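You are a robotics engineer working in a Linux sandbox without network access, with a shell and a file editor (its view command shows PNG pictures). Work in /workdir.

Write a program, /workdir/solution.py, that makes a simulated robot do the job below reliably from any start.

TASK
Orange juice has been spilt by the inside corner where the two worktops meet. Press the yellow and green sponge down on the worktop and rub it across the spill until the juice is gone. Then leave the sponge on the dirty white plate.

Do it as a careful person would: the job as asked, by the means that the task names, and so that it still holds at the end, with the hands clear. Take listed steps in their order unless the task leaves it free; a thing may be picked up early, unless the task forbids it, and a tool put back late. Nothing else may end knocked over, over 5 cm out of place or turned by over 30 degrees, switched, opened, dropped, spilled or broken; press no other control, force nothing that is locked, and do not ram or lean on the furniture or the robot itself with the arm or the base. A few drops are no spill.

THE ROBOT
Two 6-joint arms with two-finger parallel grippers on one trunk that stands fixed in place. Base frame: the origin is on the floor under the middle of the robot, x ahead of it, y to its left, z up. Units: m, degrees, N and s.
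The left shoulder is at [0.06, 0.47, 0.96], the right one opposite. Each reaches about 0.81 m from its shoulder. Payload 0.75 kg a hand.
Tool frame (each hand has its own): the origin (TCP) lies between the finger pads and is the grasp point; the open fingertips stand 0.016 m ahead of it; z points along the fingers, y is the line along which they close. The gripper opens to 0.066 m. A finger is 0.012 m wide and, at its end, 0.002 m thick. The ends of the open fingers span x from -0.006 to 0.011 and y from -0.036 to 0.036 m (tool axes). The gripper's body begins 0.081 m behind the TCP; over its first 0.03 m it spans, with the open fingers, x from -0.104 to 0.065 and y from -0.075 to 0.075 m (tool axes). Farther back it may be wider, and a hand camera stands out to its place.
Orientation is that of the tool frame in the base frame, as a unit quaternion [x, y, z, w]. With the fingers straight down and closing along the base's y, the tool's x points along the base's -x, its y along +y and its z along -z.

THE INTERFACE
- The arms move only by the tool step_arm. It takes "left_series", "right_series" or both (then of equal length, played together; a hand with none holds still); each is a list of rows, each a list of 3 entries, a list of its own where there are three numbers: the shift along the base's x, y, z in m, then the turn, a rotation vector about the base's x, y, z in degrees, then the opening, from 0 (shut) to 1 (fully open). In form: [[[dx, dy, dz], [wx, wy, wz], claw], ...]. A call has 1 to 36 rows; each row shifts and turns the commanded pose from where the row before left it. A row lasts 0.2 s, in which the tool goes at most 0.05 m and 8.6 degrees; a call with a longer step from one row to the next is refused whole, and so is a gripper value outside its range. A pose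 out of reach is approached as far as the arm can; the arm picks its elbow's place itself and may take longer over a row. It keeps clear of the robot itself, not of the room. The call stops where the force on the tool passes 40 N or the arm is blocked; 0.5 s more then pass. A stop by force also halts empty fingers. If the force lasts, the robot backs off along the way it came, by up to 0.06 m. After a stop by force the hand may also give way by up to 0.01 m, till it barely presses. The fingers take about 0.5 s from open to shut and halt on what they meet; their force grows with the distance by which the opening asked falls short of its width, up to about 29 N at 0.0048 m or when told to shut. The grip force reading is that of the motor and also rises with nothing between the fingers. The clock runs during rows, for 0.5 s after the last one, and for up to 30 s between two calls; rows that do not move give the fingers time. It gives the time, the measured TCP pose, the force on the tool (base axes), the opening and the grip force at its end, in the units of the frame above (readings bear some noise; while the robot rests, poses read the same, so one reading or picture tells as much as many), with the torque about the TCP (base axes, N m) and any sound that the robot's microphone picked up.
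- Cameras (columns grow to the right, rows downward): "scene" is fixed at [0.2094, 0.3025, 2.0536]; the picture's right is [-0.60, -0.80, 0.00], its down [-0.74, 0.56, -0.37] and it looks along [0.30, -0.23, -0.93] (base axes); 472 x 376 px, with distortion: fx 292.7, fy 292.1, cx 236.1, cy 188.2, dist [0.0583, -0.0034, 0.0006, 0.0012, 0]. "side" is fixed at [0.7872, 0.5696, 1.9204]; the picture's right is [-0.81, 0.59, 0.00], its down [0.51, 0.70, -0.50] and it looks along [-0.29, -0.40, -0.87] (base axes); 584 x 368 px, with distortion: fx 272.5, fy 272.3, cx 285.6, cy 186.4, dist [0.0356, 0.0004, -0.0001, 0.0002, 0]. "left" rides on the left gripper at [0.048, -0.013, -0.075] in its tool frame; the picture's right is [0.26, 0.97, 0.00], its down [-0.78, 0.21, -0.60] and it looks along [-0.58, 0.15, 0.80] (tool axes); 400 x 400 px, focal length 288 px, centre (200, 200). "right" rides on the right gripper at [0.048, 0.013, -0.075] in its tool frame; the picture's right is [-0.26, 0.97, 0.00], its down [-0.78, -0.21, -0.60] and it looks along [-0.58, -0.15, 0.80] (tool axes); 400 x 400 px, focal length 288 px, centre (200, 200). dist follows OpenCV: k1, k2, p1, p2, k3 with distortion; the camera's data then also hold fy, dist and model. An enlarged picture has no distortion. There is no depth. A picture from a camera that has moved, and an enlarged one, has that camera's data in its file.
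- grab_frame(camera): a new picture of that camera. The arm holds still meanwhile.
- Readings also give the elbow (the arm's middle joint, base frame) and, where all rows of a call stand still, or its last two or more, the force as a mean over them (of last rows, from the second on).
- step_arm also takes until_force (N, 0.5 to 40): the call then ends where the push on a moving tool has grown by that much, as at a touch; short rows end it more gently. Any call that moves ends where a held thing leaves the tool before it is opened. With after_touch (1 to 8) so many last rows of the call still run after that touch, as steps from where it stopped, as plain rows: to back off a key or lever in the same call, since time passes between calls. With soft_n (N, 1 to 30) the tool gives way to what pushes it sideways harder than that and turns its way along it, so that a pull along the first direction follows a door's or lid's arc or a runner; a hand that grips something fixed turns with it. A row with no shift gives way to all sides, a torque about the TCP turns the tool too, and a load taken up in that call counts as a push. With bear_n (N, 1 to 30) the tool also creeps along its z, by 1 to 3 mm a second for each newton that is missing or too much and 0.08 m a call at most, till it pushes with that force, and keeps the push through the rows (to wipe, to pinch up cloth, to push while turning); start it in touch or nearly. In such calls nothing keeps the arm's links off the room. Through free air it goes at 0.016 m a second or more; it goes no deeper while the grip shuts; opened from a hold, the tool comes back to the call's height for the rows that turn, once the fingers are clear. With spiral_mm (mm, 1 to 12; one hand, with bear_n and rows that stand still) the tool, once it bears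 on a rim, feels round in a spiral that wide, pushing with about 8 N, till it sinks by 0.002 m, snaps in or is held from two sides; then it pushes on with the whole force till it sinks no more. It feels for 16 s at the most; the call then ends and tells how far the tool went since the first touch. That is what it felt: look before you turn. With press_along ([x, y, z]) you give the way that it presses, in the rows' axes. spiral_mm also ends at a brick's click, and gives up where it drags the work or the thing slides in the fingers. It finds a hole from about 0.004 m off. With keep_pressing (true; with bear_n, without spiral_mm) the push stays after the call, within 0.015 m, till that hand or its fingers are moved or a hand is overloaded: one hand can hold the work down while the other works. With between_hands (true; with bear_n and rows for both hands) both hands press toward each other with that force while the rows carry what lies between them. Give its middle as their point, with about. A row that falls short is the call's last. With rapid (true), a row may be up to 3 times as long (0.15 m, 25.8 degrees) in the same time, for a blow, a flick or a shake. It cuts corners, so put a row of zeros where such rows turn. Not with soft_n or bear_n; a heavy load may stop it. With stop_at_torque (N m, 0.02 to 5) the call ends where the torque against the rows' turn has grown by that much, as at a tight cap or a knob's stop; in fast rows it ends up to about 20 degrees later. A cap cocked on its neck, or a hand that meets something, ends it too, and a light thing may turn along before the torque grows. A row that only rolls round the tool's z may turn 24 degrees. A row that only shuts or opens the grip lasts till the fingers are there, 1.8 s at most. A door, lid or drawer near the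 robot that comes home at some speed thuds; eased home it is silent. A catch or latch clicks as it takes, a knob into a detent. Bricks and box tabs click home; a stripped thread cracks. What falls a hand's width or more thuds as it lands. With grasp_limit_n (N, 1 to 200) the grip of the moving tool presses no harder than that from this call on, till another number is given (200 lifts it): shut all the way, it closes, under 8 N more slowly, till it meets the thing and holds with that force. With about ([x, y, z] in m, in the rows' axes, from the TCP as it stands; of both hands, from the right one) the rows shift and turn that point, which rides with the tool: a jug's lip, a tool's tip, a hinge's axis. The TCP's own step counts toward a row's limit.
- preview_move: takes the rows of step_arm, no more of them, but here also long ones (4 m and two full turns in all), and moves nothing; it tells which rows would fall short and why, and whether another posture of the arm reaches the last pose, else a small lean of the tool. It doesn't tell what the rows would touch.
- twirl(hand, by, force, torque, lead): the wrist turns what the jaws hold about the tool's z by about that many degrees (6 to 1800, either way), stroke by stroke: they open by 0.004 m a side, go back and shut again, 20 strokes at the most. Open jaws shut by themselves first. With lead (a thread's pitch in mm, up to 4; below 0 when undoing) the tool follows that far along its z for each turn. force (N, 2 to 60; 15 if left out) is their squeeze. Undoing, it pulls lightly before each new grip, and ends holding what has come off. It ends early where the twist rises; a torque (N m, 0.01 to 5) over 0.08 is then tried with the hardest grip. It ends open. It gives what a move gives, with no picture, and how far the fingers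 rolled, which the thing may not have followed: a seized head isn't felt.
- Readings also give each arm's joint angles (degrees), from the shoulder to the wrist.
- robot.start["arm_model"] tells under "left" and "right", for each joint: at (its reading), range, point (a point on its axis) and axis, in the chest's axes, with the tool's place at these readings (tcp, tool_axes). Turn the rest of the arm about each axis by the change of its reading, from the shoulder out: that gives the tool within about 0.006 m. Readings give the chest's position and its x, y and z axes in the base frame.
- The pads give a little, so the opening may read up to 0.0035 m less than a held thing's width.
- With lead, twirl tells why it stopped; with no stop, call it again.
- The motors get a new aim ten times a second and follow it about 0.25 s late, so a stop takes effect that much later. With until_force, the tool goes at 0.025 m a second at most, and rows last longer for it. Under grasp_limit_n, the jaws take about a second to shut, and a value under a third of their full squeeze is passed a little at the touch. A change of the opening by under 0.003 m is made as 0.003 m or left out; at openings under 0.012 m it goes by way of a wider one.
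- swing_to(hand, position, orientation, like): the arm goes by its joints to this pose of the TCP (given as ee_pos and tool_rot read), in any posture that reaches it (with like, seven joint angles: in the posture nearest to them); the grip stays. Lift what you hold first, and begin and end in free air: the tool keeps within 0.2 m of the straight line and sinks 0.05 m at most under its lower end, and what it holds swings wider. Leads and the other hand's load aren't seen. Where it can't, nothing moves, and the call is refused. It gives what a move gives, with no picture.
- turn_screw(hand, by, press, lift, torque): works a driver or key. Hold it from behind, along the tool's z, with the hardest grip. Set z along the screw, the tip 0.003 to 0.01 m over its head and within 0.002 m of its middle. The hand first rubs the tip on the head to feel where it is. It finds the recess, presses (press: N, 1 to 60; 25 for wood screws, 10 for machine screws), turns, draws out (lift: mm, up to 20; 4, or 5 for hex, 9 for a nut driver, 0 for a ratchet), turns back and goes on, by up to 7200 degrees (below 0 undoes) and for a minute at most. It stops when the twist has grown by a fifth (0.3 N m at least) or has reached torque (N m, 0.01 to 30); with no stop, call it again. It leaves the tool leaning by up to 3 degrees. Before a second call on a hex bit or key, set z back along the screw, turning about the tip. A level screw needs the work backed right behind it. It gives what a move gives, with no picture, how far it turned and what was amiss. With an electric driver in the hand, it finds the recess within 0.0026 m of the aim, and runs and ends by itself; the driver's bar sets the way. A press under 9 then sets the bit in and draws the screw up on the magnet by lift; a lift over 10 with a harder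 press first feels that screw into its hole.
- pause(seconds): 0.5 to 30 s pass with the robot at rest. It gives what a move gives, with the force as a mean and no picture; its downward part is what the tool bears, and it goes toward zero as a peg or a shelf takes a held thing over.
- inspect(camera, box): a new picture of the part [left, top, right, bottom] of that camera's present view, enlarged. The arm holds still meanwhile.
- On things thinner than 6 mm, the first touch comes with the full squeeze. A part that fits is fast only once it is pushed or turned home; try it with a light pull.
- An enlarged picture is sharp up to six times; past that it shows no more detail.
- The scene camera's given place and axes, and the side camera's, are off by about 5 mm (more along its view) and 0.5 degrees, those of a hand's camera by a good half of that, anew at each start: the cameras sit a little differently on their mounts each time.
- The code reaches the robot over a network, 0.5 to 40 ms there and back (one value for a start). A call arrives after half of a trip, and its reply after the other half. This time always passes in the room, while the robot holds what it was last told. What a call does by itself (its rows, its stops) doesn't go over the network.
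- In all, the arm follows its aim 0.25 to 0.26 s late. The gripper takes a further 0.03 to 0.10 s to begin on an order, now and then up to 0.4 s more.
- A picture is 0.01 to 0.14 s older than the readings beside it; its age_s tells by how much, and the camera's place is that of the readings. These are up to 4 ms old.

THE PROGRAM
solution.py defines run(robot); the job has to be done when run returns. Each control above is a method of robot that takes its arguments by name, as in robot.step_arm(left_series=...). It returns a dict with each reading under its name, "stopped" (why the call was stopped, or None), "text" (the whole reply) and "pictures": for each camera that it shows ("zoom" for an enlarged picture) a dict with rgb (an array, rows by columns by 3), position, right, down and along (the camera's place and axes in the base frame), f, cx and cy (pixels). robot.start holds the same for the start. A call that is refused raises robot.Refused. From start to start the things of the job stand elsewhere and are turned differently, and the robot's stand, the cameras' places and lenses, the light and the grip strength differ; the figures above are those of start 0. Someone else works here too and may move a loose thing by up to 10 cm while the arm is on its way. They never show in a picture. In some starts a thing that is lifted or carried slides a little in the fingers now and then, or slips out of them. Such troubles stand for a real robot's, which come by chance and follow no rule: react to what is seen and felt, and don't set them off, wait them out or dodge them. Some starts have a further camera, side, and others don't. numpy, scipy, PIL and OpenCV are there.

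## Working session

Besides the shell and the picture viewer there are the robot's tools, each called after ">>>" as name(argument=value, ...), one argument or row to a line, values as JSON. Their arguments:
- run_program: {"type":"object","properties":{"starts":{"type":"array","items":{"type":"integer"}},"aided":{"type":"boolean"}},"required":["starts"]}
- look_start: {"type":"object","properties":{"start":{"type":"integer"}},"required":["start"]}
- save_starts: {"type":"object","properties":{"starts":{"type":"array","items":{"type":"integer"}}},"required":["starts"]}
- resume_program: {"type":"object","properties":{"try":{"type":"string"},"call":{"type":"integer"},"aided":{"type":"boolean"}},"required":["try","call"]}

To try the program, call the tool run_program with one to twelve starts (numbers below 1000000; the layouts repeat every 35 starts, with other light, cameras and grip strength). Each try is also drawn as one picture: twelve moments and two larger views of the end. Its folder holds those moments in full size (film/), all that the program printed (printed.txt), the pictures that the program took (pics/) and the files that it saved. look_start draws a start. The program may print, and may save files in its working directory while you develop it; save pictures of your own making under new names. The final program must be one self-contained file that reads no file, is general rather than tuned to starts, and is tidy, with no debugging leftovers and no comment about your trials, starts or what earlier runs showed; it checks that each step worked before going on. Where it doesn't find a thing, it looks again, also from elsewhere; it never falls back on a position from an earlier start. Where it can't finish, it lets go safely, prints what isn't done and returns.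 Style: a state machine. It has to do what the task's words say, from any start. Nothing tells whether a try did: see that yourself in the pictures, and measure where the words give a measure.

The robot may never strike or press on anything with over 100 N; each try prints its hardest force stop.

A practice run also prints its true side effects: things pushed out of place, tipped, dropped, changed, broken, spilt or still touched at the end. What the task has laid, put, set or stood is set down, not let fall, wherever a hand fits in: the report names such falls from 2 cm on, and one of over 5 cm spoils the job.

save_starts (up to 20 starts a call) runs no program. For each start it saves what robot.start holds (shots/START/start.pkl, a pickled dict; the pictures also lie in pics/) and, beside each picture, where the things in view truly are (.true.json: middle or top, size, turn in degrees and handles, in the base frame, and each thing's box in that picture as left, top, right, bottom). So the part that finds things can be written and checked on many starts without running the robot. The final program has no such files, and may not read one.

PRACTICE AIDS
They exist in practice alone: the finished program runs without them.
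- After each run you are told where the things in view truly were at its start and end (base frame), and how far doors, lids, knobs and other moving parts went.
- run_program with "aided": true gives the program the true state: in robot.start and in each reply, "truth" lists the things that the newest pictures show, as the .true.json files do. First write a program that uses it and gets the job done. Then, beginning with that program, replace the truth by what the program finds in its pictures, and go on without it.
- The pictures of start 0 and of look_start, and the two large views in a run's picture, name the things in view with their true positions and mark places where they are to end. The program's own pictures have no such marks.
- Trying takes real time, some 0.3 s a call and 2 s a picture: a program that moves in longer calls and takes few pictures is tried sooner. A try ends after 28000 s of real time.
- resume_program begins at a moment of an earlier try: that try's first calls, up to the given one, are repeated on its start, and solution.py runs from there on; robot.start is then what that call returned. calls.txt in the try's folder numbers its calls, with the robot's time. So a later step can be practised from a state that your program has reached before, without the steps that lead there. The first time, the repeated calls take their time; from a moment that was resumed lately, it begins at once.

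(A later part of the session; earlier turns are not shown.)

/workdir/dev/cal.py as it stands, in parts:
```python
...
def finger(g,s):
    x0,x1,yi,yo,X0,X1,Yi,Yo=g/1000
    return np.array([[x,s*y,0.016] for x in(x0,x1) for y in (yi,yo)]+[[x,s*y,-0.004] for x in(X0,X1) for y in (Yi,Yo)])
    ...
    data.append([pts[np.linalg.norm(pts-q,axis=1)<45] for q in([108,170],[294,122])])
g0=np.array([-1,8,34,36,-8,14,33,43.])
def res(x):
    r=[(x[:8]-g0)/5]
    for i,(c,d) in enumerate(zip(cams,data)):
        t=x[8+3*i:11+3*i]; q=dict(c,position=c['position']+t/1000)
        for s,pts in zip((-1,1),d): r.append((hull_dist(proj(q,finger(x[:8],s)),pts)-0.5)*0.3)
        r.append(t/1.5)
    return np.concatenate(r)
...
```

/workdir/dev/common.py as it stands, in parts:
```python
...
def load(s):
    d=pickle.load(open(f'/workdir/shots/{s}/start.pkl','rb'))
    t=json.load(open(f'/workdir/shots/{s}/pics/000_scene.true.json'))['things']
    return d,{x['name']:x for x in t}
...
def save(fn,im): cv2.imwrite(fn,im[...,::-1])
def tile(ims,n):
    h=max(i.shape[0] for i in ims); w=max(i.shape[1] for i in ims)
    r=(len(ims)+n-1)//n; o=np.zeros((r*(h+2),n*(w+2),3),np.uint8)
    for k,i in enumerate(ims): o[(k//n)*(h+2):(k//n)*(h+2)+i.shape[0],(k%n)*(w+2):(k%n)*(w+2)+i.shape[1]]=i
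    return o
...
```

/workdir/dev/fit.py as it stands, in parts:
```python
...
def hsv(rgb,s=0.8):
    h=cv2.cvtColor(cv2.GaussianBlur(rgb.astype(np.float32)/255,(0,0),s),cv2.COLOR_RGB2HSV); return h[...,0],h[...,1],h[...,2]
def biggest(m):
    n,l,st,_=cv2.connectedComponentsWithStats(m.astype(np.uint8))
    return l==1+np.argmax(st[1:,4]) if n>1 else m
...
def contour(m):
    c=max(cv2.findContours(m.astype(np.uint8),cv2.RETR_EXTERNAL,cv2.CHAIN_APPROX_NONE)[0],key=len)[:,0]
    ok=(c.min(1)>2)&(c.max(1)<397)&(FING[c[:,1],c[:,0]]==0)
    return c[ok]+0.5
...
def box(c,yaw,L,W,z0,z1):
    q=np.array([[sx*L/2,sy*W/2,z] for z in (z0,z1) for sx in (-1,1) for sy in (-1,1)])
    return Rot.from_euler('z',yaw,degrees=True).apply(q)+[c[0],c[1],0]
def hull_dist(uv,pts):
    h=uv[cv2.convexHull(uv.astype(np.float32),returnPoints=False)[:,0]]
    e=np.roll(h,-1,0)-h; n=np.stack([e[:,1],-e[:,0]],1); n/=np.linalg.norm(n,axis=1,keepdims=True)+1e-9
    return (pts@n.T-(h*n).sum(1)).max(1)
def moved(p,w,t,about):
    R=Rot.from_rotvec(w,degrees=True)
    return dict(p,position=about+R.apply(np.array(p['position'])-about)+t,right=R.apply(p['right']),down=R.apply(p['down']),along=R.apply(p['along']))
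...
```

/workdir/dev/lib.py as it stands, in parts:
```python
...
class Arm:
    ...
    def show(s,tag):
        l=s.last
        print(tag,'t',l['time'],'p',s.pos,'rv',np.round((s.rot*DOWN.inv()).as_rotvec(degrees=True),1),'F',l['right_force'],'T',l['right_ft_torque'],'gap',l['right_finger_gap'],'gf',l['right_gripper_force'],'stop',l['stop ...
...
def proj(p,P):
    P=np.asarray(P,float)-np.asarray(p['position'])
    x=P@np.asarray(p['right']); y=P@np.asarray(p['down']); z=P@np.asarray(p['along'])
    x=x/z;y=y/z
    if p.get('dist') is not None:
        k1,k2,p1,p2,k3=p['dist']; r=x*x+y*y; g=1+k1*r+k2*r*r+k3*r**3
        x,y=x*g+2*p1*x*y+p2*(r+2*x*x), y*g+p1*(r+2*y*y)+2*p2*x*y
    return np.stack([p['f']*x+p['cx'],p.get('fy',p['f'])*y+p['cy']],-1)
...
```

View /workdir/dev/a.png

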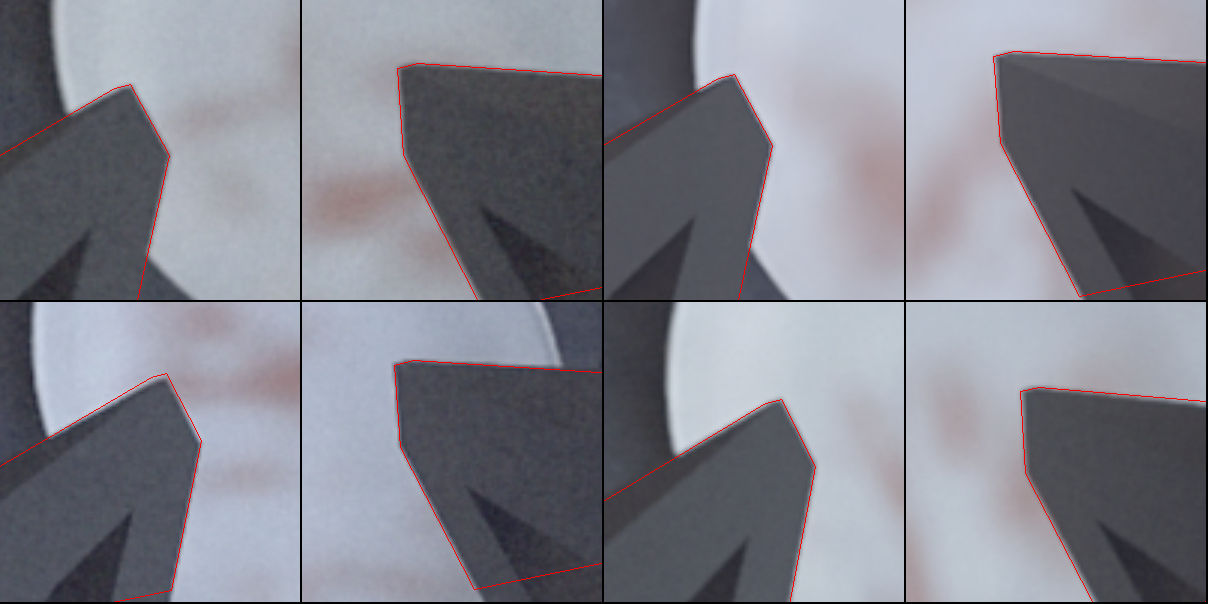

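```bash
cd /workdir/dev; sed -i 's|r=\[(x\[:8\]-g0)/5\]|r=[(x[:8]-g0)/np.array([5,5,0.02,5,50,50,50,50])]|; s|g0=np.array(\[-1,8,34,36,-8,14,33,43.\])|g0=np.array([-1,8,33,35,-8,8,34,56.])|; s|r.append(t/1.5)|r.append(t/3)|' cal.py; python3 cal.py | tail -4
cat > cal2.py <<'E'
from fit import *
import glob
Ls=[pickle.load(open(f,'rb')) for f in sorted(glob.glob('../runs/006_*/log.pkl'))]
T=pickle.load(open('mount.pkl','rb'))
def allcont(m):
    return max(cv2.findContours(m.astype(np.uint8),cv2.RETR_EXTERNAL,cv2.CHAIN_APPROX_NONE)[0],key=len)[:,0]+0.5
def masks(p):
    H,S,V=hsv(p['rgb'],0.7); C=S*V
    g0=biggest((H>120)&(H<190)&(S>0.45)&(V>0.08))
    g=biggest((H>110)&(H<195)&(C>0.45*np.median(C[g0])))
    y=(H>38)&(H<=110)&(S>0.4)&(C>0.45*np.median(C[g0]))
    n,l=cv2.connectedComponents((g|y).astype(np.uint8)); a=l==np.bincount(l[g]).argmax()
    return g,a
def tr(e):
    sp=[x for x in e['truth'] if 'sponge' in x['name']][0]; return sp['centre'],-2.3
out=[]
for L in Ls:
    e=L[2]; p=e['pic']; c,yaw=tr(e); g,a=masks(p); cg,ca=allcont(g),allcont(a)
    def res(x):
        cc=np.array(c)+[x[0]/1e3,x[1]/1e3,0]
        return np.r_[hull_dist(proj(p,box(cc,yaw+x[2],x[3]/1e3,x[4]/1e3,0.901,0.932)),ca)+.5,hull_dist(proj(p,box(cc,yaw+x[2],x[3]/1e3,x[4]/1e3,0.92,0.932)),cg)+.5]
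    r=least_squares(res,[0,0,0,92,60],loss='soft_l1'); out.append(r.x)
out=np.array(out); print('scene',out.mean(0).round(1),out.std(0).round(1))
D=[]
for L,t in zip(Ls,T):
    for e in L[3:]:
        p=dict(e['pic']); p['position']=p['position']+Rot.from_quat(e['rot']).apply(t/1000)
        g,a=masks(p); D.append((p,e,contour(g)[::3],contour(a)[::3]))
def fit1(d,S,x0=np.zeros(6)):
    p,e,cg,ca=d; c,yaw=tr(e)
    def res(x):
        q=moved(p,x[:3],x[3:6]/1000,e['pos'])
        return np.r_[(hull_dist(proj(q,box(c,yaw,S[0],S[1],0.901,S[2])),ca)+.5)/4,(hull_dist(proj(q,box(c,yaw,S[0],S[1],S[3],S[2])),cg)+.5)/4,x[:3]/3,x[3:]/10]
    return least_squares(res,x0,loss='soft_l1',f_scale=0.7)
for S in ([0.092,0.060,0.932,0.92],[0.092,0.060,0.932,0.917],[0.094,0.061,0.932,0.918],[0.092,0.062,0.932,0.918],[0.090,0.060,0.932,0.918],[0.092,0.061,0.935,0.918]):
    rs=[fit1(d,S) for d in D]; X=np.array([r.x for r in rs]).reshape(len(Ls),4,6)
    print(S,np.array([r.cost for r in rs]).reshape(-1,4).mean(0).round(1)); print(X.mean(0).round(1).tolist()); print('  sd of view - start mean',(X-X[:,1:].mean(1,keepdims=True)).std(0).round(1).tolist())
print(X[:,2].round(1))
E
python3 cal2.py
```

```text
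[-2.41  7.55 33.   34.98 -9.28  2.88 34.74 69.27] 0.5971778560936521
[[-4.1 -4.5 -1.4  1.   1.1  5.   2.1  0.3 -2.   0.9  2.5 -1.5]
 [ 0.9  2.  -0.6 -1.1 -1.5 -0.8  1.6  1.1 -0.3 -0.2  2.5  1.7]
 [ 4.6  3.3 -2.4  1.  -2.7 -2.3 -1.6 -4.   1.1  1.1 -1.2 -2.1]] [-0.0454  0.4333 -0.4331] [2.6362 1.2963 2.5082]
scene [-0.4 -0.4 -0.4 93.6 60.5] [9.  7.1 0.3 1.  0.9]
[0.092, 0.06, 0.932, 0.92] [ 38.7 161.6 288.7  74.9]
[[0.6, -4.7, 0.5, -12.0, 1.2, -13.2], [1.1, -3.6, 0.3, -7.3, -0.3, -4.7], [1.3, -2.8, 0.3, -5.0, -0.7, -1.0], [0.7, -1.7, 0.4, -1.7, -0.5, -0.0]]
  sd of view - start mean [[0.6, 0.4, 1.0, 0.9, 3.6, 1.8], [0.4, 0.2, 0.4, 0.9, 1.0, 0.5], [0.3, 0.3, 0.1, 0.5, 0.4, 0.3], [0.5, 0.5, 0.3, 1.3, 0.9, 0.6]]
[0.092, 0.06, 0.932, 0.917] [ 36.4 157.1 284.7  71.8]
[[0.4, -6.5, 0.5, -16.8, 1.6, -18.3], [0.9, -5.1, 0.4, -10.2, -0.0, -7.0], [1.1, -4.0, 0.3, -6.9, -0.5, -2.0], [0.8, -2.0, 0.4, -2.3, -0.5, -0.0]]
  sd of view - start mean [[0.6, 0.4, 1.0, 1.2, 3.6, 1.8], [0.4, 0.3, 0.4, 1.1, 1.0, 0.5], [0.3, 0.3, 0.1, 0.6, 0.4, 0.3], [0.5, 0.6, 0.3, 1.5, 0.9, 0.5]]
[0.094, 0.061, 0.932, 0.918] [ 37.1 158.3 285.5  73.2]
[[0.4, -6.1, 0.5, -19.0, 1.6, -14.0], [1.0, -4.7, 0.3, -12.0, 0.0, -4.4], [1.2, -3.7, 0.3, -8.3, -0.4, -0.2], [0.8, -1.8, 0.4, -3.1, -0.2, 1.3]]
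  sd of view - start mean [[0.6, 0.4, 1.0, 1.2, 3.6, 1.8], [0.4, 0.4, 0.4, 1.3, 1.0, 0.5], [0.3, 0.4, 0.1, 0.9, 0.4, 0.3], [0.5, 0.8, 0.2, 2.0, 0.9, 0.6]]
[0.092, 0.062, 0.932, 0.918] [ 33.9 154.5 279.6  63.9]
[[0.5, -3.9, 0.5, -15.8, 1.6, -5.8], [0.9, -3.1, 0.3, -10.6, 0.3, -1.0], [1.1, -2.2, 0.3, -7.2, -0.2, 1.7], [0.5, -0.7, 0.3, -3.0, 0.1, 2.4]]
  sd of view - start mean [[0.6, 0.2, 1.0, 1.4, 3.6, 1.6], [0.3, 0.2, 0.3, 0.7, 1.1, 0.5], [0.3, 0.2, 0.1, 0.4, 0.4, 0.3], [0.4, 0.2, 0.2, 0.7, 0.9, 0.5]]
[0.09, 0.06, 0.932, 0.918] [ 35.5 156.4 282.3  67.2]
[[0.5, -4.7, 0.5, -11.8, 1.4, -13.7], [1.0, -3.7, 0.3, -7.2, -0.1, -5.4], [1.1, -2.8, 0.3, -4.7, -0.6, -1.5], [0.6, -1.2, 0.4, -1.3, -0.4, -0.3]]
  sd of view - start mean [[0.6, 0.3, 1.0, 1.3, 3.6, 1.8], [0.3, 0.2, 0.4, 0.7, 1.0, 0.5], [0.3, 0.2, 0.1, 0.4, 0.4, 0.3], [0.4, 0.3, 0.3, 0.7, 0.9, 0.5]]
[0.092, 0.061, 0.935, 0.918] [ 36.9 158.2 287.   71.1]
[[0.4, -6.4, 0.5, -20.4, 1.7, -12.2], [0.9, -5.2, 0.3, -13.2, 0.2, -2.7], [1.0, -4.0, 0.3, -8.9, -0.2, 2.1], [0.8, -1.5, 0.4, -3.0, -0.2, 4.2]]
  sd of view - start mean [[0.6, 0.4, 1.0, 1.1, 3.6, 1.8], [0.4, 0.3, 0.4, 1.0, 1.1, 0.6], [0.4, 0.3, 0.1, 0.5, 0.4, 0.4], [0.5, 0.5, 0.3, 1.2, 0.9, 0.6]]
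[[ -2.8  -4.6   1.6  -6.2   0.7   1.6]
 [ -1.7  -1.    1.3  -5.9  -2.2  -2. ]
 [ -0.4  -5.3   3.   -8.5   1.7   4.7]
 [  0.9  -3.9   0.2 -10.9  -0.6   2.1]
 [  3.6  -4.4  -0.8  -9.2  -1.    2. ]
 [  3.9  -4.7  -2.3  -8.7  -0.4   2.4]
 [  2.4  -2.   -0.4 -11.6  -2.3   2. ]
 [ -4.7  -4.2   6.2  -8.6  -1.9   2.1]
 [ -2.3  -4.6   4.9  -8.6   0.1   3. ]
 [  3.6  -5.3  -5.1  -8.2   1.7   1.5]
 [  8.1  -3.6  -5.  -11.6   2.4   3.4]
 [  0.8  -4.2   0.4  -8.9  -1.    2.5]]
```

```bash
cd /workdir/dev; cat > cal3.py <<'E'
exec(open('cal2.py').read().split('for S in')[0])
S=[0.093,0.061,0.932,0.918]; ims=[]
for d in D[0:4]+D[20:24]:
    p,e,cg,ca=d; c,yaw=tr(e); r=fit1(d,S); x=r.x; q=moved(p,x[:3],x[3:6]/1000,e['pos'])
    im=gam(p['rgb']).copy()
    for z0,col in ((0.901,(255,0,0)),(S[3],(255,0,255))): cv2.polylines(im,[cv2.convexHull((proj(q,box(c,yaw,S[0],S[1],z0,S[2]))-.5).round().astype(np.int32))],True,col)
    for u in cg.astype(int): im[u[1],u[0]]=255
    for u in ca.astype(int): im[u[1],u[0]]=(255,255,0)
    ims.append(im[:300])
save('a.png',tile(ims,4))
E
python3 cal3.py
```

```text
scene [-0.4 -0.4 -0.4 93.6 60.5] [9.  7.1 0.3 1.  0.9]
```

View /workdir/dev/a.png

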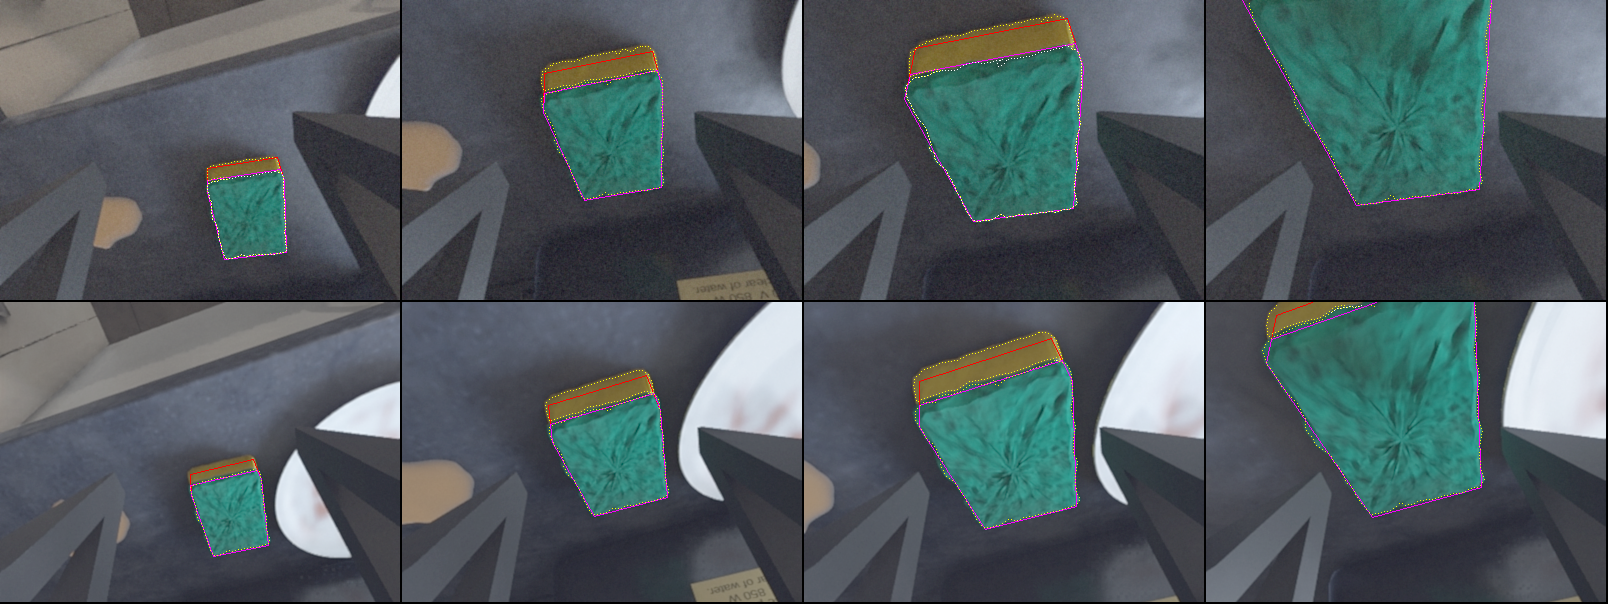

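```bash
cd /workdir/dev; cat > cal4.py <<'E'
exec(open('cal2.py').read().split('for S in')[0])
from scipy.sparse import lil_matrix
SC=[]
for L in Ls:
    e=L[2]; g,a=masks(e['pic']); SC.append((e['pic'],e,allcont(g)[::3],allcont(a)[::3]))
def shapes(c,yaw,S):
    S=np.array(S)/1000
    G=box(c,yaw,S[0],S[1],0.9+S[2],0.9+S[3]); return G,np.r_[G,box(c,yaw,S[4],S[5],0.9,0.9+S[2])]
n=len(Ls)
def res(x):
    S=x[:6]; r=[]
    for i in range(n):
        y=x[6+i*32:6+(i+1)*32]; base=y[:6]; r+= [base[:3]/4,base[3:]/8]
        for j in range(4):
            p,e,cg,ca=D[4*i+j]; dv=y[6+6*j:12+6*j]; z=base+dv; c,yaw=tr(e); G,A=shapes(c,yaw,S)
            q=moved(p,z[:3],z[3:]/1000,e['pos']); r+=[(hull_dist(proj(q,A),ca)+.5)/5,(hull_dist(proj(q,G),cg)+.5)/5,dv[:3]/0.5,dv[3:]/1.5]
        p,e,cg,ca=SC[i]; c,yaw=tr(e); G,A=shapes(np.array(c)+[y[30]/1e3,y[31]/1e3,0],yaw,S)
        r+=[(hull_dist(proj(p,A),ca)+.5)/4,(hull_dist(proj(p,G),cg)+.5)/4]
    return np.concatenate(r)
x0=np.r_[92,60,20,32,94,62,np.zeros(32*n)]
m=len(res(x0)); sp=lil_matrix((m,len(x0)),dtype=int); k=0
for i in range(n):
    l=6+sum(len(D[4*i+j][2])+len(D[4*i+j][3])+6 for j in range(4))+len(SC[i][2])+len(SC[i][3])
    sp[k:k+l,:6]=1; sp[k:k+l,6+32*i:6+32*(i+1)]=1; k+=l
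r=least_squares(res,x0,jac_sparsity=sp,loss='soft_l1',max_nfev=40,x_scale='jac')
print(r.x[:6].round(1),r.cost); Y=r.x[6:].reshape(n,32); print(Y[:,:6].round(1)); print(Y[:,6:30].reshape(n,4,6).mean(0).round(1))
E
time python3 cal4.py
```

```text
scene [-0.4 -0.4 -0.4 93.6 60.5] [9.  7.1 0.3 1.  0.9]
[95.1 63.1 15.8 23.4 85.3 65.9] 5512.529091773911
[[-2.  -1.3  1.2 -3.8 -0.1 -4.7]
 [ 0.   2.   1.2 -3.5 -3.  -8.3]
 [-1.1 -2.6  2.8 -5.9  2.2 -2.4]
 [ 0.9 -0.9  0.3 -7.3 -0.4 -4.6]
 [ 4.2 -1.4 -0.3 -6.4 -0.4 -4.8]
 [ 4.  -1.6 -2.  -5.9 -0.  -4.4]
 [ 1.9  0.9 -0.2 -7.8 -1.4 -5.3]
 [-5.9 -1.4  5.8 -6.9 -1.  -4.7]
 [-2.6 -2.   4.8 -5.8  0.4 -4.1]
 [ 5.6 -1.4 -5.2 -4.7  0.4 -4.2]
 [ 7.9 -0.6 -4.6 -9.3  4.  -3.2]
 [-0.2 -1.4  0.2 -5.9  0.1 -4.3]]
[[ 0.   0.1  0.1 -2.   0.4 -0. ]
 [ 0.  -0.  -0.  -1.1  0.1 -0.1]
 [ 0.1 -0.1 -0.2  0.6 -0.2  0.1]
 [-0.1  0.   0.1  2.3 -0.1 -0.1]]
real	0m10.268s
user	0m12.832s
sys	0m0.247s
```

```bash
cd /workdir/dev; cat > cal5.py <<'E'
exec(open('cal2.py').read().split('for S in')[0])
S=[0.093,0.061,0.932,0.918]
d=D[2]; r=fit1(d,S); print(len(d[2]),len(d[3])); print((r.fun*4).round(0).astype(int).tolist()); print(d[3][:5],d[2][:5])
E
python3 cal5.py
```

```text
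scene [-0.4 -0.4 -0.4 93.6 60.5] [9.  7.1 0.3 1.  0.9]
193 229
[7, 4, 5, 2, 6, 4, 2, 6, 6, 6, 7, 6, 6, 5, 6, 7, 5, 5, 6, 6, 7, 6, 7, 5, 6, 5, 6, 7, 6, 7, 6, 6, 5, 5, 5, 5, 5, 6, 5, 6, 5, 6, 6, 6, 6, 5, 6, 4, 3, 3, 2, 0, 2, 5, 4, 4, 4, 3, 3, 2, 1, 0, -3, -6, -8, -11, -14, -17, -20, -22, -24, -26, -26, -23, -20, -18, -15, -12, -9, -6, -4, -1, 1, 2, 2, 0, 0, -2, -2, -2, -2, -1, -1, -2, -2, -3, -3, -4, -3, -2, -2, -1, 0, 3, 3, 2, 2, 4, 4, 2, 1, 0, -1, 0, 0, 0, 0, 0, 0, 1, 0, 1, 1, 2, 2, 2, 2, 2, 0, 1, 2, 1, 1, 2, 1, 0, -1, -3, -1, 1, 0, 1, 0, -1, 0, 0, 1, 1, 0, 1, 0, 0, 1, 0, 0, 2, 1, 1, 0, 0, 1, -1, 2, 4, 3, 1, 1, 0, 0, 0, -1, 0, 0, 1, 2, 1, 2, 1, 1, 0, -2, -2, -2, -1, -1, -1, -1, 0, 1, 2, 1, 0, 0, -1, -1, -2, -2, -2, -1, -1, -1, 0, 0, 0, 0, -1, -1, -1, -1, 0, 1, 1, 1, 0, -1, -4, -3, -2, -1, -1, -1, -1, -1, 0, -1, -1, 2, 4, 4, 0, -1, -2, -1, -2, -2, -2, -2, -2, -2, -3, -4, -4, -3, -4, -3, -4, -3, -3, -3, -4, -6, -8, -8, -5, -2, -2, -2, -2, -2, -3, -2, -2, -2, 0, 0, 1, 0, 0, 0, -2, -3, -4, -3, -2, -2, -1, -2, -1, -2, -3, -3, -4, -3, -4, -3, -3, -1, 2, 2, 1, 0, -2, -2, -2, -2, -2, -1, -2, -2, -2, -3, -4, -3, -2, -2, -1, -1, 1, 3, 3, 1, 3, 3, 3, 2, 0, -1, 0, 0, -1, 0, 0, 0, 1, 1, 0, 1, 2, 1, 2, 2, 1, 1, 0, 1, 2, 1, 1, 2, 1, 0, -2, -3, 0, 1, 0, 1, 0, 0, 0, 0, 1, 1, 0, 1, 0, 0, 1, 0, 1, 2, 1, 1, 0, 0, 0, 0, 3, 3, 3, 1, 0, 0, 0, 0, 0, 0, 0, 1, 2, 2, 2, 1, 0, 0, -2, -2, -1, -1, -1, -1, 0, 1, 1, 2, 0, 0, 0, -1, -1, -3, -2, -2, -1, -1, -1, 0, 0, 0, -1, -1, -1, -1, -1, 0, 0, 0, 1, 0, -2, -4, -1, -3, -5, 2, -2, 0, 0]
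[[250.5  14.5]
 [247.5  17.5]
 [244.5  17.5]
 [243.5  20.5]
 [241.5  17.5]] [[261.5  45.5]
 [258.5  47.5]
 [255.5  48.5]
 [252.5  48.5]
 [249.5  49.5]]
```

```bash
cd /workdir/dev; python3 - <<'E'
s=open('cal2.py').read()
s=s.replace("n,l=cv2.connectedComponents((g|y).astype(np.uint8)); a=l==np.bincount(l[g]).argmax()\n    return g,a","K=np.ones((7,7),np.uint8); cl=lambda m:cv2.morphologyEx(m.astype(np.uint8),cv2.MORPH_CLOSE,K)\n    n,l=cv2.connectedComponents(cl(cv2.morphologyEx((g|y).astype(np.uint8),cv2.MORPH_OPEN,np.ones((3,3),np.uint8)))); a=l==np.bincount(l[g]).argmax()\n    return cl(g)>0,a")
open('cal2.py','w').write(s)
E
python3 cal4.py
```

```text
scene [-0.5 -0.4 -0.4 93.7 60.5] [9.  7.1 0.3 0.8 0.9]
[93.2 62.2 24.2 31.5 93.8 61.3] 572.7486235730298
[[-2.4 -0.9  1.4 -2.1  0.1  2.1]
 [-0.6  2.6  1.4 -2.6 -2.5 -0.8]
 [-1.2 -2.3  2.8 -2.7  2.2  3.7]
 [ 0.6 -0.7  0.4 -3.5 -0.1  1.4]
 [ 3.9 -1.1 -0.4 -2.6 -0.3  1.2]
 [ 3.7 -1.3 -2.  -2.1  0.1  1.5]
 [ 2.1  1.3 -0.3 -4.4 -1.7  0.8]
 [-5.8 -1.1  5.9 -2.9 -1.3  1.2]
 [-2.9 -1.8  4.8 -2.7  0.5  1.8]
 [ 5.  -1.  -5.1 -3.5  0.8  2.6]
 [ 7.9 -0.1 -4.7 -5.7  3.6  3.1]
 [-0.4 -1.   0.2 -2.5  0.1  1.8]]
[[ 0.   0.1  0.1 -0.5  0.5 -0.4]
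 [ 0.  -0.1 -0.  -0.5  0.1 -0.3]
 [-0.  -0.1 -0.1  0.1 -0.2  0.4]
 [-0.   0.1  0.   0.9 -0.3  0.3]]
```

```bash
cd /workdir; cat > dev/main.py <<'E'
"""Wipe the spilt juice off the worktop with the sponge, then leave the sponge on the plate.

The right arm does the job. The fixed cameras find the things, the hand camera guides the
grasp, and a state machine (class Job) checks each step before it goes on to the next.
Lengths are in metres and angles in degrees, in the base frame unless said otherwise.
"""
import copy
from dataclasses import dataclass

import cv2
import numpy as np
from scipy.optimize import least_squares
from scipy.spatial.transform import Rotation

# The things.
WORKTOP = 0.90
SPONGE_SIZE = np.array([0.0935, 0.062, 0.0315])
SCOURER_THICKNESS = 0.0075
PLATE_RADIUS = 0.099
PLATE_RIM = WORKTOP + 0.019
PLATE_FLOOR = WORKTOP + 0.008

# The robot. A finger is given by its outline as the hand camera sees it, in the tool frame.
FINGERS_DOWN = Rotation.from_quat([0, 1, 0, 0])
FINGER_TIP = np.array([[x, y, 0.016] for x in (-0.0024, 0.0076) for y in (0.033, 0.035)])
FINGER_SHANK = np.array([[x, y, -0.004] for x in (-0.0093, 0.0029) for y in (0.0347, 0.0693)])
FULL_GAP = 0.066
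MAX_ROWS = 36
SHOULDER = np.array([0.06, -0.47, 0.96])
REACH_MIDDLE, REACH_HALF = np.array([0.45, -0.42]), np.array([0.35, 0.52])
PARK_RIGHT = np.array([0.20, -0.68, 1.12])
PARK_LEFT = np.array([0.22, 0.28, 1.15])
LOOKOUTS = [(0.24, y, 1.14) for y in (-0.62, -0.48, -0.34, -0.20)]

# The way of working.
LEAN = 15.0             # keeps the gripper's body away from what stands behind the sponge
GRIP_DEPTH = 0.0055     # of the TCP under the sponge's top
GRIP_CLAW = 0.3
TRAVEL_HEIGHT = WORKTOP + 0.10
STANDOFFS = [(0.085, 0.105), (0.04, 0.055), (0.012, 0.036), (0.0, 0.028)]  # behind, above
WIPE_HEADING = -90.0    # strokes run along the worktop and along the sponge's length
WIPE_FORCE = 5.0
WIPE_PACE = 0.02
LANE_PITCH = 0.03
STROKES_PER_LANE = 4
TRACE_LIMIT = 0.02
MAX_ROUNDS = 12


# ---------------------------------------------------------------- geometry

def turn_about_z(angle):
    return Rotation.from_euler("z", angle, degrees=True)


def tilt_rotation(tilt):
    return Rotation.from_rotvec([tilt[0], tilt[1], 0], degrees=True)


def heading_vector(heading):
    return np.array([np.cos(np.radians(heading)), np.sin(np.radians(heading))])


def at_height(xy, z):
    return np.array([xy[0], xy[1], z])


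def hull_distance(corners, points):
    """Signed distance of picture points from the convex hull of the corners (outside: above 0)."""
    hull = corners[cv2.convexHull(corners.astype(np.float32), returnPoints=False)[:, 0]]
    edges = np.roll(hull, -1, axis=0) - hull
    normals = np.stack([edges[:, 1], -edges[:, 0]], axis=1)
    normals /= np.linalg.norm(normals, axis=1, keepdims=True) + 1e-9
    return (points @ normals.T - (hull * normals).sum(axis=1)).max(axis=1)


def finger_corners(side, length=1.0):
    shank = FINGER_TIP + length * (FINGER_SHANK - FINGER_TIP)
    return np.vstack([FINGER_TIP, shank]) * [1, side, 1]


# ---------------------------------------------------------------- pictures

def morph(mask, operation, size):
    kernel = cv2.getStructuringElement(cv2.MORPH_ELLIPSE, (size, size))
    return cv2.morphologyEx(mask.astype(np.uint8), operation, kernel) > 0


def blobs(mask):
    """The connected parts of a mask, the largest first."""
    _, labels, stats, _ = cv2.connectedComponentsWithStats(mask.astype(np.uint8))
    return [labels == 1 + i for i in np.argsort(-stats[1:, cv2.CC_STAT_AREA])[:12]]


def outline(mask):
    contours, _ = cv2.findContours(mask.astype(np.uint8), cv2.RETR_EXTERNAL, cv2.CHAIN_APPROX_NONE)
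    return max(contours, key=len)[:, 0]


def to_hsv(rgb, blur=0.7):
    smooth = cv2.GaussianBlur(rgb.astype(np.float32) / 255, (0, 0), blur)
    return cv2.split(cv2.cvtColor(smooth, cv2.COLOR_RGB2HSV))


class View:
    """A picture and its camera. 'clear' marks the pixels that the fingers don't cover."""

    def __init__(self, picture):
        self.rgb = np.asarray(picture["rgb"])
        self.position = np.array(picture["position"], float)
        self.axes = np.array([picture["right"], picture["down"], picture["along"]], float)
        self.focal = np.array([picture["f"], picture.get("fy") or picture["f"]])
        self.centre = np.array([picture["cx"], picture["cy"]])
        self.dist = np.zeros(5) if picture.get("dist") is None else np.array(picture["dist"])
        self.clear = np.ones(self.rgb.shape[:2], bool)
        self.tcp = self.position

    def project(self, points):
        local = (np.asarray(points) - self.position) @ self.axes.T
        depth = np.maximum(local[..., 2], 1e-3)
        x, y = local[..., 0] / depth, local[..., 1] / depth
        k1, k2, p1, p2, k3 = self.dist
        r = np.minimum(x * x + y * y, 4.0)
        gain = 1 + r * (k1 + r * (k2 + r * k3))
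        bent = [x * gain + 2 * p1 * x * y + p2 * (r + 2 * x * x),
                y * gain + 2 * p2 * x * y + p1 * (r + 2 * y * y)]
        return np.stack(bent, axis=-1) * self.focal + self.centre

    def tilted(self, tilt):
        """This view of the hand camera, with the hand tilted about its TCP."""
        view, rotation = copy.copy(self), tilt_rotation(tilt)
        view.position = self.tcp + rotation.apply(self.position - self.tcp)
        view.axes = rotation.apply(self.axes)
        return view

    def shifted(self, shift):
        view = copy.copy(self)
        view.position = self.position + shift
        return view

    def box_round(self, point, radius):
        """The part of the picture that shows a ball round the point, or None."""
        half = radius * self.focal[0] / np.linalg.norm(point - self.position)
        middle, size = self.project(point), np.array(self.rgb.shape[1::-1])
        low, high = np.maximum(middle - half, 0), np.minimum(middle + half, size)
        return [int(v) for v in (*low, *high)] if (high - low > half).all() else None


class TopView:
    """A view redrawn as a map of a level plane: rows run along x, columns along y."""

    def __init__(self, view, middle, half, z, cell):
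        self.cell = cell
        self.origin = np.asarray(middle[:2]) - half
        shape = np.round(2 * half * np.ones(2) / cell).astype(int)
        self.xy = self.origin + cell * np.moveaxis(np.indices(shape), 0, -1)
        pixels = view.project(np.dstack([self.xy, np.full(shape, z)])) - 0.5
        pixels = np.clip(pixels, -10, 10000).astype(np.float32)
        self.rgb = cv2.remap(view.rgb.astype(np.float32), pixels, None, cv2.INTER_LINEAR,
                             borderMode=cv2.BORDER_REPLICATE)
        self.seen = cv2.remap(view.clear.astype(np.uint8), pixels, None, cv2.INTER_NEAREST) > 0

    def grown(self, mask, distance):
        return morph(mask, cv2.MORPH_DILATE, 2 * round(distance / self.cell) + 1)

    def area(self, mask):
        return mask.sum() * self.cell ** 2


# ---------------------------------------------------------------- the sponge

@dataclass
class Sponge:
    middle: np.ndarray
    heading: float
    size: np.ndarray    # length, width and height as it lies

    @property
    def top(self):
        return self.middle[2] + self.size[2] / 2

    def corners(self, layer=None):
        """The corners of the whole sponge, or of its top layer of the given thickness."""
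        half = self.size / 2
        low = -half[2] if layer is None else half[2] - layer
        local = [[x, y, z] for x in (-half[0], half[0]) for y in (-half[1], half[1])
                 for z in (low, half[2])]
        return self.middle + turn_about_z(self.heading).apply(local)


def sponge_masks(rgb, clear):
    """The sponge's green part and the whole of it, or None where it doesn't show."""
    hue, saturation, value = to_hsv(rgb)
    chroma = saturation * value
    vivid = clear & (hue > 38) & (hue < 190) & (saturation > 0.45) & (chroma > 0.05)
    greenish = vivid & (hue > 120)
    parts = blobs(morph(morph(vivid, cv2.MORPH_OPEN, 3), cv2.MORPH_CLOSE, 7))
    parts = [part for part in parts if (part & vivid).sum() >= 60]
    if not parts:
        return None
    core = max(parts, key=lambda part: (saturation * (1 + 3 * greenish))[part].sum()) & vivid
    main = core & greenish if (core & greenish).sum() > 0.3 * core.sum() else core
    coloured = (hue > 38) & (hue < 195) & (saturation > 0.35)
    coloured &= chroma > 0.45 * np.median(chroma[main])
    parts = blobs(morph(morph(coloured, cv2.MORPH_OPEN, 3), cv2.MORPH_CLOSE, 7))
    if not parts:
        return None
    whole = max(parts, key=lambda part: (part & core).sum())
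    return morph(whole & coloured & (hue > 110), cv2.MORPH_CLOSE, 7), whole


def spot_sponge(view, middle=REACH_MIDDLE, half=REACH_HALF):
    """A rough place of the sponge from any camera: (merit, Sponge), or None."""
    top = TopView(view, middle, half, WORKTOP + 0.8 * SPONGE_SIZE[2], 0.002)
    masks = sponge_masks(top.rgb, top.seen)
    if masks is None:
        return None
    green, whole = masks
    face = blobs(green)[0] if green.sum() > 0.4 * whole.sum() else whole
    share = top.area(face) / (SPONGE_SIZE[0] * SPONGE_SIZE[1])
    if not 0.3 < share < 3.0:
        return None
    centre, (a, b), angle = cv2.minAreaRect((1000 * top.xy[face]).astype(np.float32))
    heading = (angle + (90 if b > a else 0) + 90) % 180 - 90
    place = at_height(np.array(centre) / 1000, WORKTOP + SPONGE_SIZE[2] / 2)
    return min(share, 1 / share) + green.sum() / whole.sum(), Sponge(place, heading, SPONGE_SIZE)


def free_outline(view, mask):
    """Points of a mask's outline that lie neither at the picture's border nor at a finger."""
    points = outline(mask)
    inside = (points > 2).all(axis=1) & (points < np.array(mask.shape[::-1]) - 3).all(axis=1)
    return points[inside & view.clear[points[:, 1], points[:, 0]]][::2] + 0.5


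def fit_sponge(view, guess, tilt, tilt_spread, height_spread):
    """Fit the sponge's box and the hand's tilt error to a picture of the hand camera.

    Returns (misfit in metres, Sponge, tilt), or None where too little of it shows.
    """
    masks = sponge_masks(view.rgb, view.clear)
    if masks is None:
        return None
    green, whole = masks
    edges = [(None, free_outline(view, whole))]
    if len(edges[0][1]) < 30:
        return None
    if guess.size[2] == SPONGE_SIZE[2] and green.sum() > 0.55 * whole.sum():
        edges.append((SCOURER_THICKNESS, free_outline(view, blobs(green)[0])))
    pixel = np.linalg.norm(guess.middle - view.position) / view.focal[0]

    def sponge_of(p):
        return Sponge(guess.middle + p[:3] / 1000, guess.heading + p[3], guess.size)

    def misses(p):
        seen_from, sponge = view.tilted(tilt + p[4:]), sponge_of(p)
        return pixel * np.concatenate([
            hull_distance(seen_from.project(sponge.corners(layer)), points) + 0.5
            for layer, points in edges])

    def residuals(p):
        priors = [p[:2] / 50, [p[2] / 1000 / height_spread, p[3] / 50], p[4:] / tilt_spread]
        return np.concatenate([misses(p) / 0.0025, *priors])

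    p = least_squares(residuals, np.zeros(6), loss="soft_l1", max_nfev=60).x
    return np.abs(misses(p)).mean(), sponge_of(p), tilt + p[4:]


# ---------------------------------------------------------------- the plate and the fingers

def spot_plate(view, middle=REACH_MIDDLE, half=REACH_HALF):
    """The middle of the bright disc of the plate's size: (share of its rim seen, xy), or None."""
    top = TopView(view, middle, half, PLATE_RIM, 0.0025)
    light = np.log(cv2.GaussianBlur(top.rgb.max(axis=2), (0, 0), 1.5) + 8)
    slope = np.array(np.gradient(light)) * morph(top.seen, cv2.MORPH_ERODE, 5)
    slope /= np.maximum(np.hypot(*slope), 0.12)
    radius = PLATE_RADIUS / top.cell
    reach = int(radius) + 4
    offsets = np.indices((2 * reach + 1,) * 2) - reach
    distance = np.hypot(*offsets) + 1e-6
    ring = np.exp(-0.5 * (distance - radius) ** 2)
    inward = -offsets / distance * ring / ring.sum()
    score = sum(cv2.filter2D(s.astype(np.float32), -1, k.astype(np.float32),
                             borderType=cv2.BORDER_CONSTANT) for s, k in zip(slope, inward))
    best = np.unravel_index(score.argmax(), score.shape)
    if score[best] < 0.33:
        return None
    return score[best], top.xy[best]


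def fit_camera_mount(view, tool):
    """How far the hand camera sits off its given place (tool axes), or None.

    The open fingertips have to show against the white plate.
    """
    light = cv2.GaussianBlur(view.rgb.max(axis=2).astype(np.float32), (0, 0), 0.7)
    plate = outline(blobs(light > 0.62 * np.percentile(light, 90))[0])
    hull = cv2.convexHull(plate)
    notches = np.array([p + 0.5 for p in plate
                        if cv2.pointPolygonTest(hull, (float(p[0]), float(p[1])), True) > 5])
    if len(notches) == 0:
        return None
    fingers = []
    for side in (-1, 1):
        corners = view.tcp + tool.apply(finger_corners(side))
        tip = view.project(corners[:4].mean(axis=0))
        fingers.append((corners, notches[np.linalg.norm(notches - tip, axis=1) < 45]))
    if min(len(points) for _, points in fingers) < 35:
        return None

    def misses(shift):
        seen_from = view.shifted(tool.apply(shift / 1000))
        return np.concatenate([hull_distance(seen_from.project(corners), points) - 0.5
                               for corners, points in fingers])

    shift = least_squares(misses, np.zeros(3), loss="soft_l1").x
    if np.abs(misses(shift)).mean() > 1.5 or np.linalg.norm(shift) > 12:
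        return None
    return shift / 1000


# ---------------------------------------------------------------- the juice

def spot_spill(view, middle=REACH_MIDDLE, half=REACH_HALF):
    """The orange patch on the dark worktop: (merit, its points as rows of xy), or None."""
    top = TopView(view, middle, half, WORKTOP, 0.002)
    hue, saturation, value = to_hsv(top.rgb, 1.0)
    orange = top.seen & (hue > 12) & (hue < 39) & (saturation > 0.2) & (value > 0.13)
    found = []
    for patch in blobs(morph(orange, cv2.MORPH_OPEN, 5)):
        if not 0.0008 < top.area(patch) < 0.03:
            continue
        around = top.grown(patch, 0.02) & ~top.grown(patch, 0.01)
        level = np.median(value[patch])
        dark_around = np.mean((value[around] < 0.6 * level) & top.seen[around])
        spread = np.linalg.eigvalsh(np.cov(top.xy[patch].T))
        plumpness = np.sqrt(spread[0] / spread[1])
        strength = np.median(saturation[patch])
        if dark_around > 0.5 and plumpness > 0.35 and strength > 0.24:
            merit = dark_around * plumpness * strength * min(1.0, top.area(patch) / 0.004)
            found.append((merit, top.xy[patch]))
    return max(found, key=lambda f: f[0], default=None)


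def best_of(findings):
    findings = [f for f in findings if f is not None]
    return max(findings, key=lambda f: f[0])[1] if findings else None


# ---------------------------------------------------------------- the arm

class Dropped(Exception):
    """The sponge has left the fingers."""


class Blocked(Exception):
    """The arm has met something, or doesn't get where it is sent."""


class Hand:
    """The right arm with its gripper and camera."""

    def __init__(self, robot):
        self.robot = robot
        self.reading = robot.start
        self.claw = 1.0
        self.carrying = False
        self.mount = np.zeros(3)    # error of the camera's place on the gripper
        self.tilt = np.zeros(2)     # true tilt of the hand less its reading, about x and y

    @property
    def position(self):
        return np.array(self.reading["right_ee_pos"])

    @property
    def rotation(self):
        return Rotation.from_quat(self.reading["right_tool_rot"])

    def attitude(self, heading, lean=LEAN, tilt=None):
        """The reading at which the fingers truly point down, leaning ahead along the heading."""
        wanted = turn_about_z(heading) * Rotation.from_euler("y", -lean, degrees=True) * FINGERS_DOWN
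        return tilt_rotation(self.tilt if tilt is None else tilt).inv() * wanted

    def rows(self, shift, turn=(0, 0, 0), pace=0.03, count=None):
        shift, turn = np.asarray(shift, float), np.asarray(turn, float)
        count = count or int(max(1, np.ceil(np.linalg.norm(shift) / pace),
                                 np.ceil(np.linalg.norm(turn) / 7)))
        return [[(shift / count).tolist(), (turn / count).tolist(), self.claw]] * count

    def play(self, rows, **options):
        """Play the rows. Returns whether they all ran."""
        for first in range(0, len(rows), MAX_ROWS):
            self.reading = self.robot.step_arm(right_series=rows[first:first + MAX_ROWS], **options)
            stopped = self.reading["stopped"]
            if self.carrying and not self.feels_sponge():
                raise Dropped
            if stopped and "left the tool" not in stopped:
                raise Blocked(stopped)
            if stopped:
                return False
        return True

    def move(self, position, rotation=None, pace=0.03, tolerance=0.006, tries=3):
        """Go to a pose, and make up for what the soft joints leave of the way."""
        rotation = self.rotation if rotation is None else rotation
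        for _ in range(tries):
            shift = position - self.position
            turn = (rotation * self.rotation.inv()).as_rotvec(degrees=True)
            if np.linalg.norm(shift) < tolerance and np.linalg.norm(turn) < 2:
                return
            self.play(self.rows(shift, turn, pace))
        if np.linalg.norm(position - self.position) > 0.03:
            raise Blocked("a pose is out of reach")

    def rise_to(self, z, pace=0.02):
        if self.position[2] < z - 0.006:
            self.move(at_height(self.position, z), pace=pace)

    def travel(self, position, rotation):
        """Go to a pose with the empty hand, over the things on the worktop."""
        self.rise_to(TRAVEL_HEIGHT)
        self.move(position, rotation, tolerance=0.015)

    def set_claw(self, claw, steps=1):
        openings = np.linspace(self.claw, claw, steps + 1)[1:]
        self.claw = claw
        rows = [[[0, 0, 0], [0, 0, 0], float(opening)] for opening in openings]
        still = self.rows((0, 0, 0), count=2)
        if not self.play(rows + still):
            self.play(still)

    def feels_sponge(self):
        return (self.reading["right_gripper_force"] > 3
                and self.reading["right_finger_gap"] > self.claw * FULL_GAP + 0.0005)

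    def look(self):
        """A picture of the hand camera, with the open fingers masked."""
        view = View(self.robot.grab_frame(camera="right")["pictures"]["right"])
        view = view.shifted(self.rotation.apply(self.mount))
        view.tcp = self.position
        fingers = np.zeros(view.clear.shape, np.uint8)
        for side in (-1, 1):
            pixels = view.project(view.tcp + self.rotation.apply(finger_corners(side, 4.0)))
            cv2.fillConvexPoly(fingers, cv2.convexHull(pixels.astype(np.int32)), 1)
        view.clear = ~morph(fingers, cv2.MORPH_DILATE, 19)
        return view
E
cat > dev/t1.py <<'E'
import sys,glob; sys.path.insert(0,'/workdir/dev')
from main import *
import common as C, pickle, time
np.set_printoptions(precision=3,suppress=True,linewidth=170)
def chk(tag,p,c,pl):
    v=View(p); o=''
    a=spot_sponge(v); b=spot_plate(v); s=spot_spill(v)
    ea=None if a is None else np.linalg.norm(a[1].middle[:2]-c[:2]); eb=None if b is None else np.linalg.norm(b[1]-pl[:2]); es=None if s is None else np.linalg.norm(s[1].mean(0)-c[:2]-[-0.003,-0.153])
    f=lambda r,e:'   none  ' if r is None else f"{r[0]:.2f} {1000*e:4.0f}"+('!' if e>0.03 else ' ')
    return f"{tag} sp {f(a,ea)} pl {f(b,eb)} ju {f(s,es)}"
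t0=time.time()
for s in range(35):
    d,t=C.load(s); c=np.array(t['scouring sponge']['centre']); pl=np.array(t['side plate']['centre'])
    print(f'{s:2d}',' | '.join(chk(k,d['pictures'][k],c,pl) for k in('scene','side')))
print(time.time()-t0)
E
python3 dev/t1.py
```

```text
 0 scene sp 1.34   11  pl 0.94    7  ju 0.32   12  | side sp 1.64    1  pl 0.95    6  ju 0.26    4 
 1 scene sp 1.49   22  pl 0.96    7  ju 0.26   33! | side sp 1.91    4  pl 0.66    6  ju 0.33   13 
 2 scene sp 1.71   10  pl 0.91    8  ju 0.16   14  | side sp 1.54   20  pl 0.80   15  ju 0.27   28 
 3 scene sp 1.96   11  pl 0.78   13  ju 0.32    5  | side sp 1.38   18  pl 0.66   13  ju 0.16   22 
 4 scene sp    none   pl 0.95    9  ju 0.31   24  | side sp 1.40   18  pl 0.72   11  ju    none  
 5 scene sp 1.92   19  pl 0.56   21  ju 0.31   22  | side sp 1.92    4  pl 0.54    3  ju 0.35   12 
 6 scene sp 1.70    8  pl 0.93   13  ju 0.31   14  | side sp 1.88    8  pl 0.89    4  ju 0.38    8 
 7 scene sp 1.83    8  pl 0.56    8  ju 0.36   18  | side sp 1.45   17  pl 0.92    9  ju 0.25   20 
 8 scene sp 1.84    3  pl 0.78    3  ju 0.37   15  | side sp 1.98   10  pl 0.95    9  ju 0.40   10 
 9 scene sp 1.75    6  pl 0.86    7  ju 0.33    9  | side sp 1.49    4  pl 0.77    4  ju 0.27    7 
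10 scene sp 1.81   21  pl 0.89   19  ju 0.32   31! | side sp 1.75   10  pl 0.49    4  ju 0.31    9 
11 scene sp 1.84   17  pl 0.93   14  ju 0.30   25  | side sp 1.97    3  pl 0.96    3  ju 0.29   10 
12 scene sp 1.69    8  pl 0.92    3  ju 0.25   19  | side sp 1.91    4  pl 0.93    5  ju 0.32   17 
13 scene sp 1.79    9  pl 0.83   10  ju 0.30    5  | side sp 1.54    5  pl 0.76    4  ju 0.26    8 
14 scene sp 1.99   11  pl 0.88   13  ju 0.32   10  | side sp 1.47    7  pl 0.64    7  ju 0.23   10 
15 scene sp 1.98    7  pl 0.78    6  ju 0.33   19  | side sp 1.45   19  pl 0.71   16  ju 0.22   21 
16 scene sp 1.70   13  pl 0.94   11  ju 0.30   19  | side sp 1.91   12  pl 0.81   10  ju 0.29    6 
17 scene sp 1.44    6  pl 0.95   15  ju 0.31   21  | side sp 1.80    2  pl    none   ju 0.29   13 
18 scene sp 1.81    9  pl 0.67   10  ju 0.32   20  | side sp 1.41   12  pl 0.70    7  ju 0.24   17 
19 scene sp 1.72    3  pl 0.89    5  ju 0.30   10  | side sp 1.85    4  pl 0.50    8  ju 0.32   18 
20 scene sp 1.74    5  pl 0.87    5  ju 0.31   12  | side sp 1.36   26  pl 0.61   22  ju 0.19   30!
21 scene sp 1.69   12  pl 0.95   13  ju 0.30    6  | side sp 1.50    8  pl 0.96   11  ju 0.24    4 
22 scene sp    none   pl 0.85    4  ju 0.45   28  | side sp 1.92    6  pl 0.44    1  ju 0.34   11 
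23 scene sp 1.22    2  pl 0.87    6  ju 0.22   20  | side sp 1.58    8  pl 0.85    3  ju 0.25   12 
24 scene sp 1.79    6  pl 0.87    9  ju 0.33    7  | side sp 1.95    6  pl 0.89    9  ju 0.32   22 
25 scene sp 1.93   12  pl 0.76   10  ju 0.30   22  | side sp 1.57   11  pl 0.95    9  ju 0.26   17 
26 scene sp 1.74    6  pl 0.95    3  ju 0.28   12  | side sp 1.58   13  pl 0.97   15  ju 0.27   12 
27 scene sp 1.78   20  pl 0.83   18  ju 0.27   30  | side sp 1.83   10  pl 0.38   10  ju 0.31    5 
28 scene sp 1.79   13  pl 0.96   14  ju 0.35    8  | side sp 1.59    6  pl 0.93    6  ju 0.33   10 
29 scene sp 1.98   10  pl 0.87   11  ju 0.35    4  | side sp 1.81    5  pl 0.44    5  ju 0.35   13 
30 scene sp 1.83   15  pl 0.86   10  ju 0.31   25  | side sp 1.48    7  pl 0.69    2  ju 0.23    9 
31 scene sp 1.96    9  pl 0.68   12  ju 0.33    2  | side sp 1.58    1  pl 0.86    5  ju 0.29    4 
32 scene sp 1.84   12  pl 0.87   10  ju 0.35   22  | side sp 1.54    9  pl 0.73   10  ju 0.25    6 
33 scene sp 1.76   16  pl 0.81   12  ju 0.35   28  | side sp 1.81    8  pl 0.48    3  ju 0.33    9 
34 scene sp 1.71    5  pl 0.92    2  ju 0.41   14  | side sp 1.84   12  pl 0.57   14  ju 0.33    8 
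4.935698509216309
```

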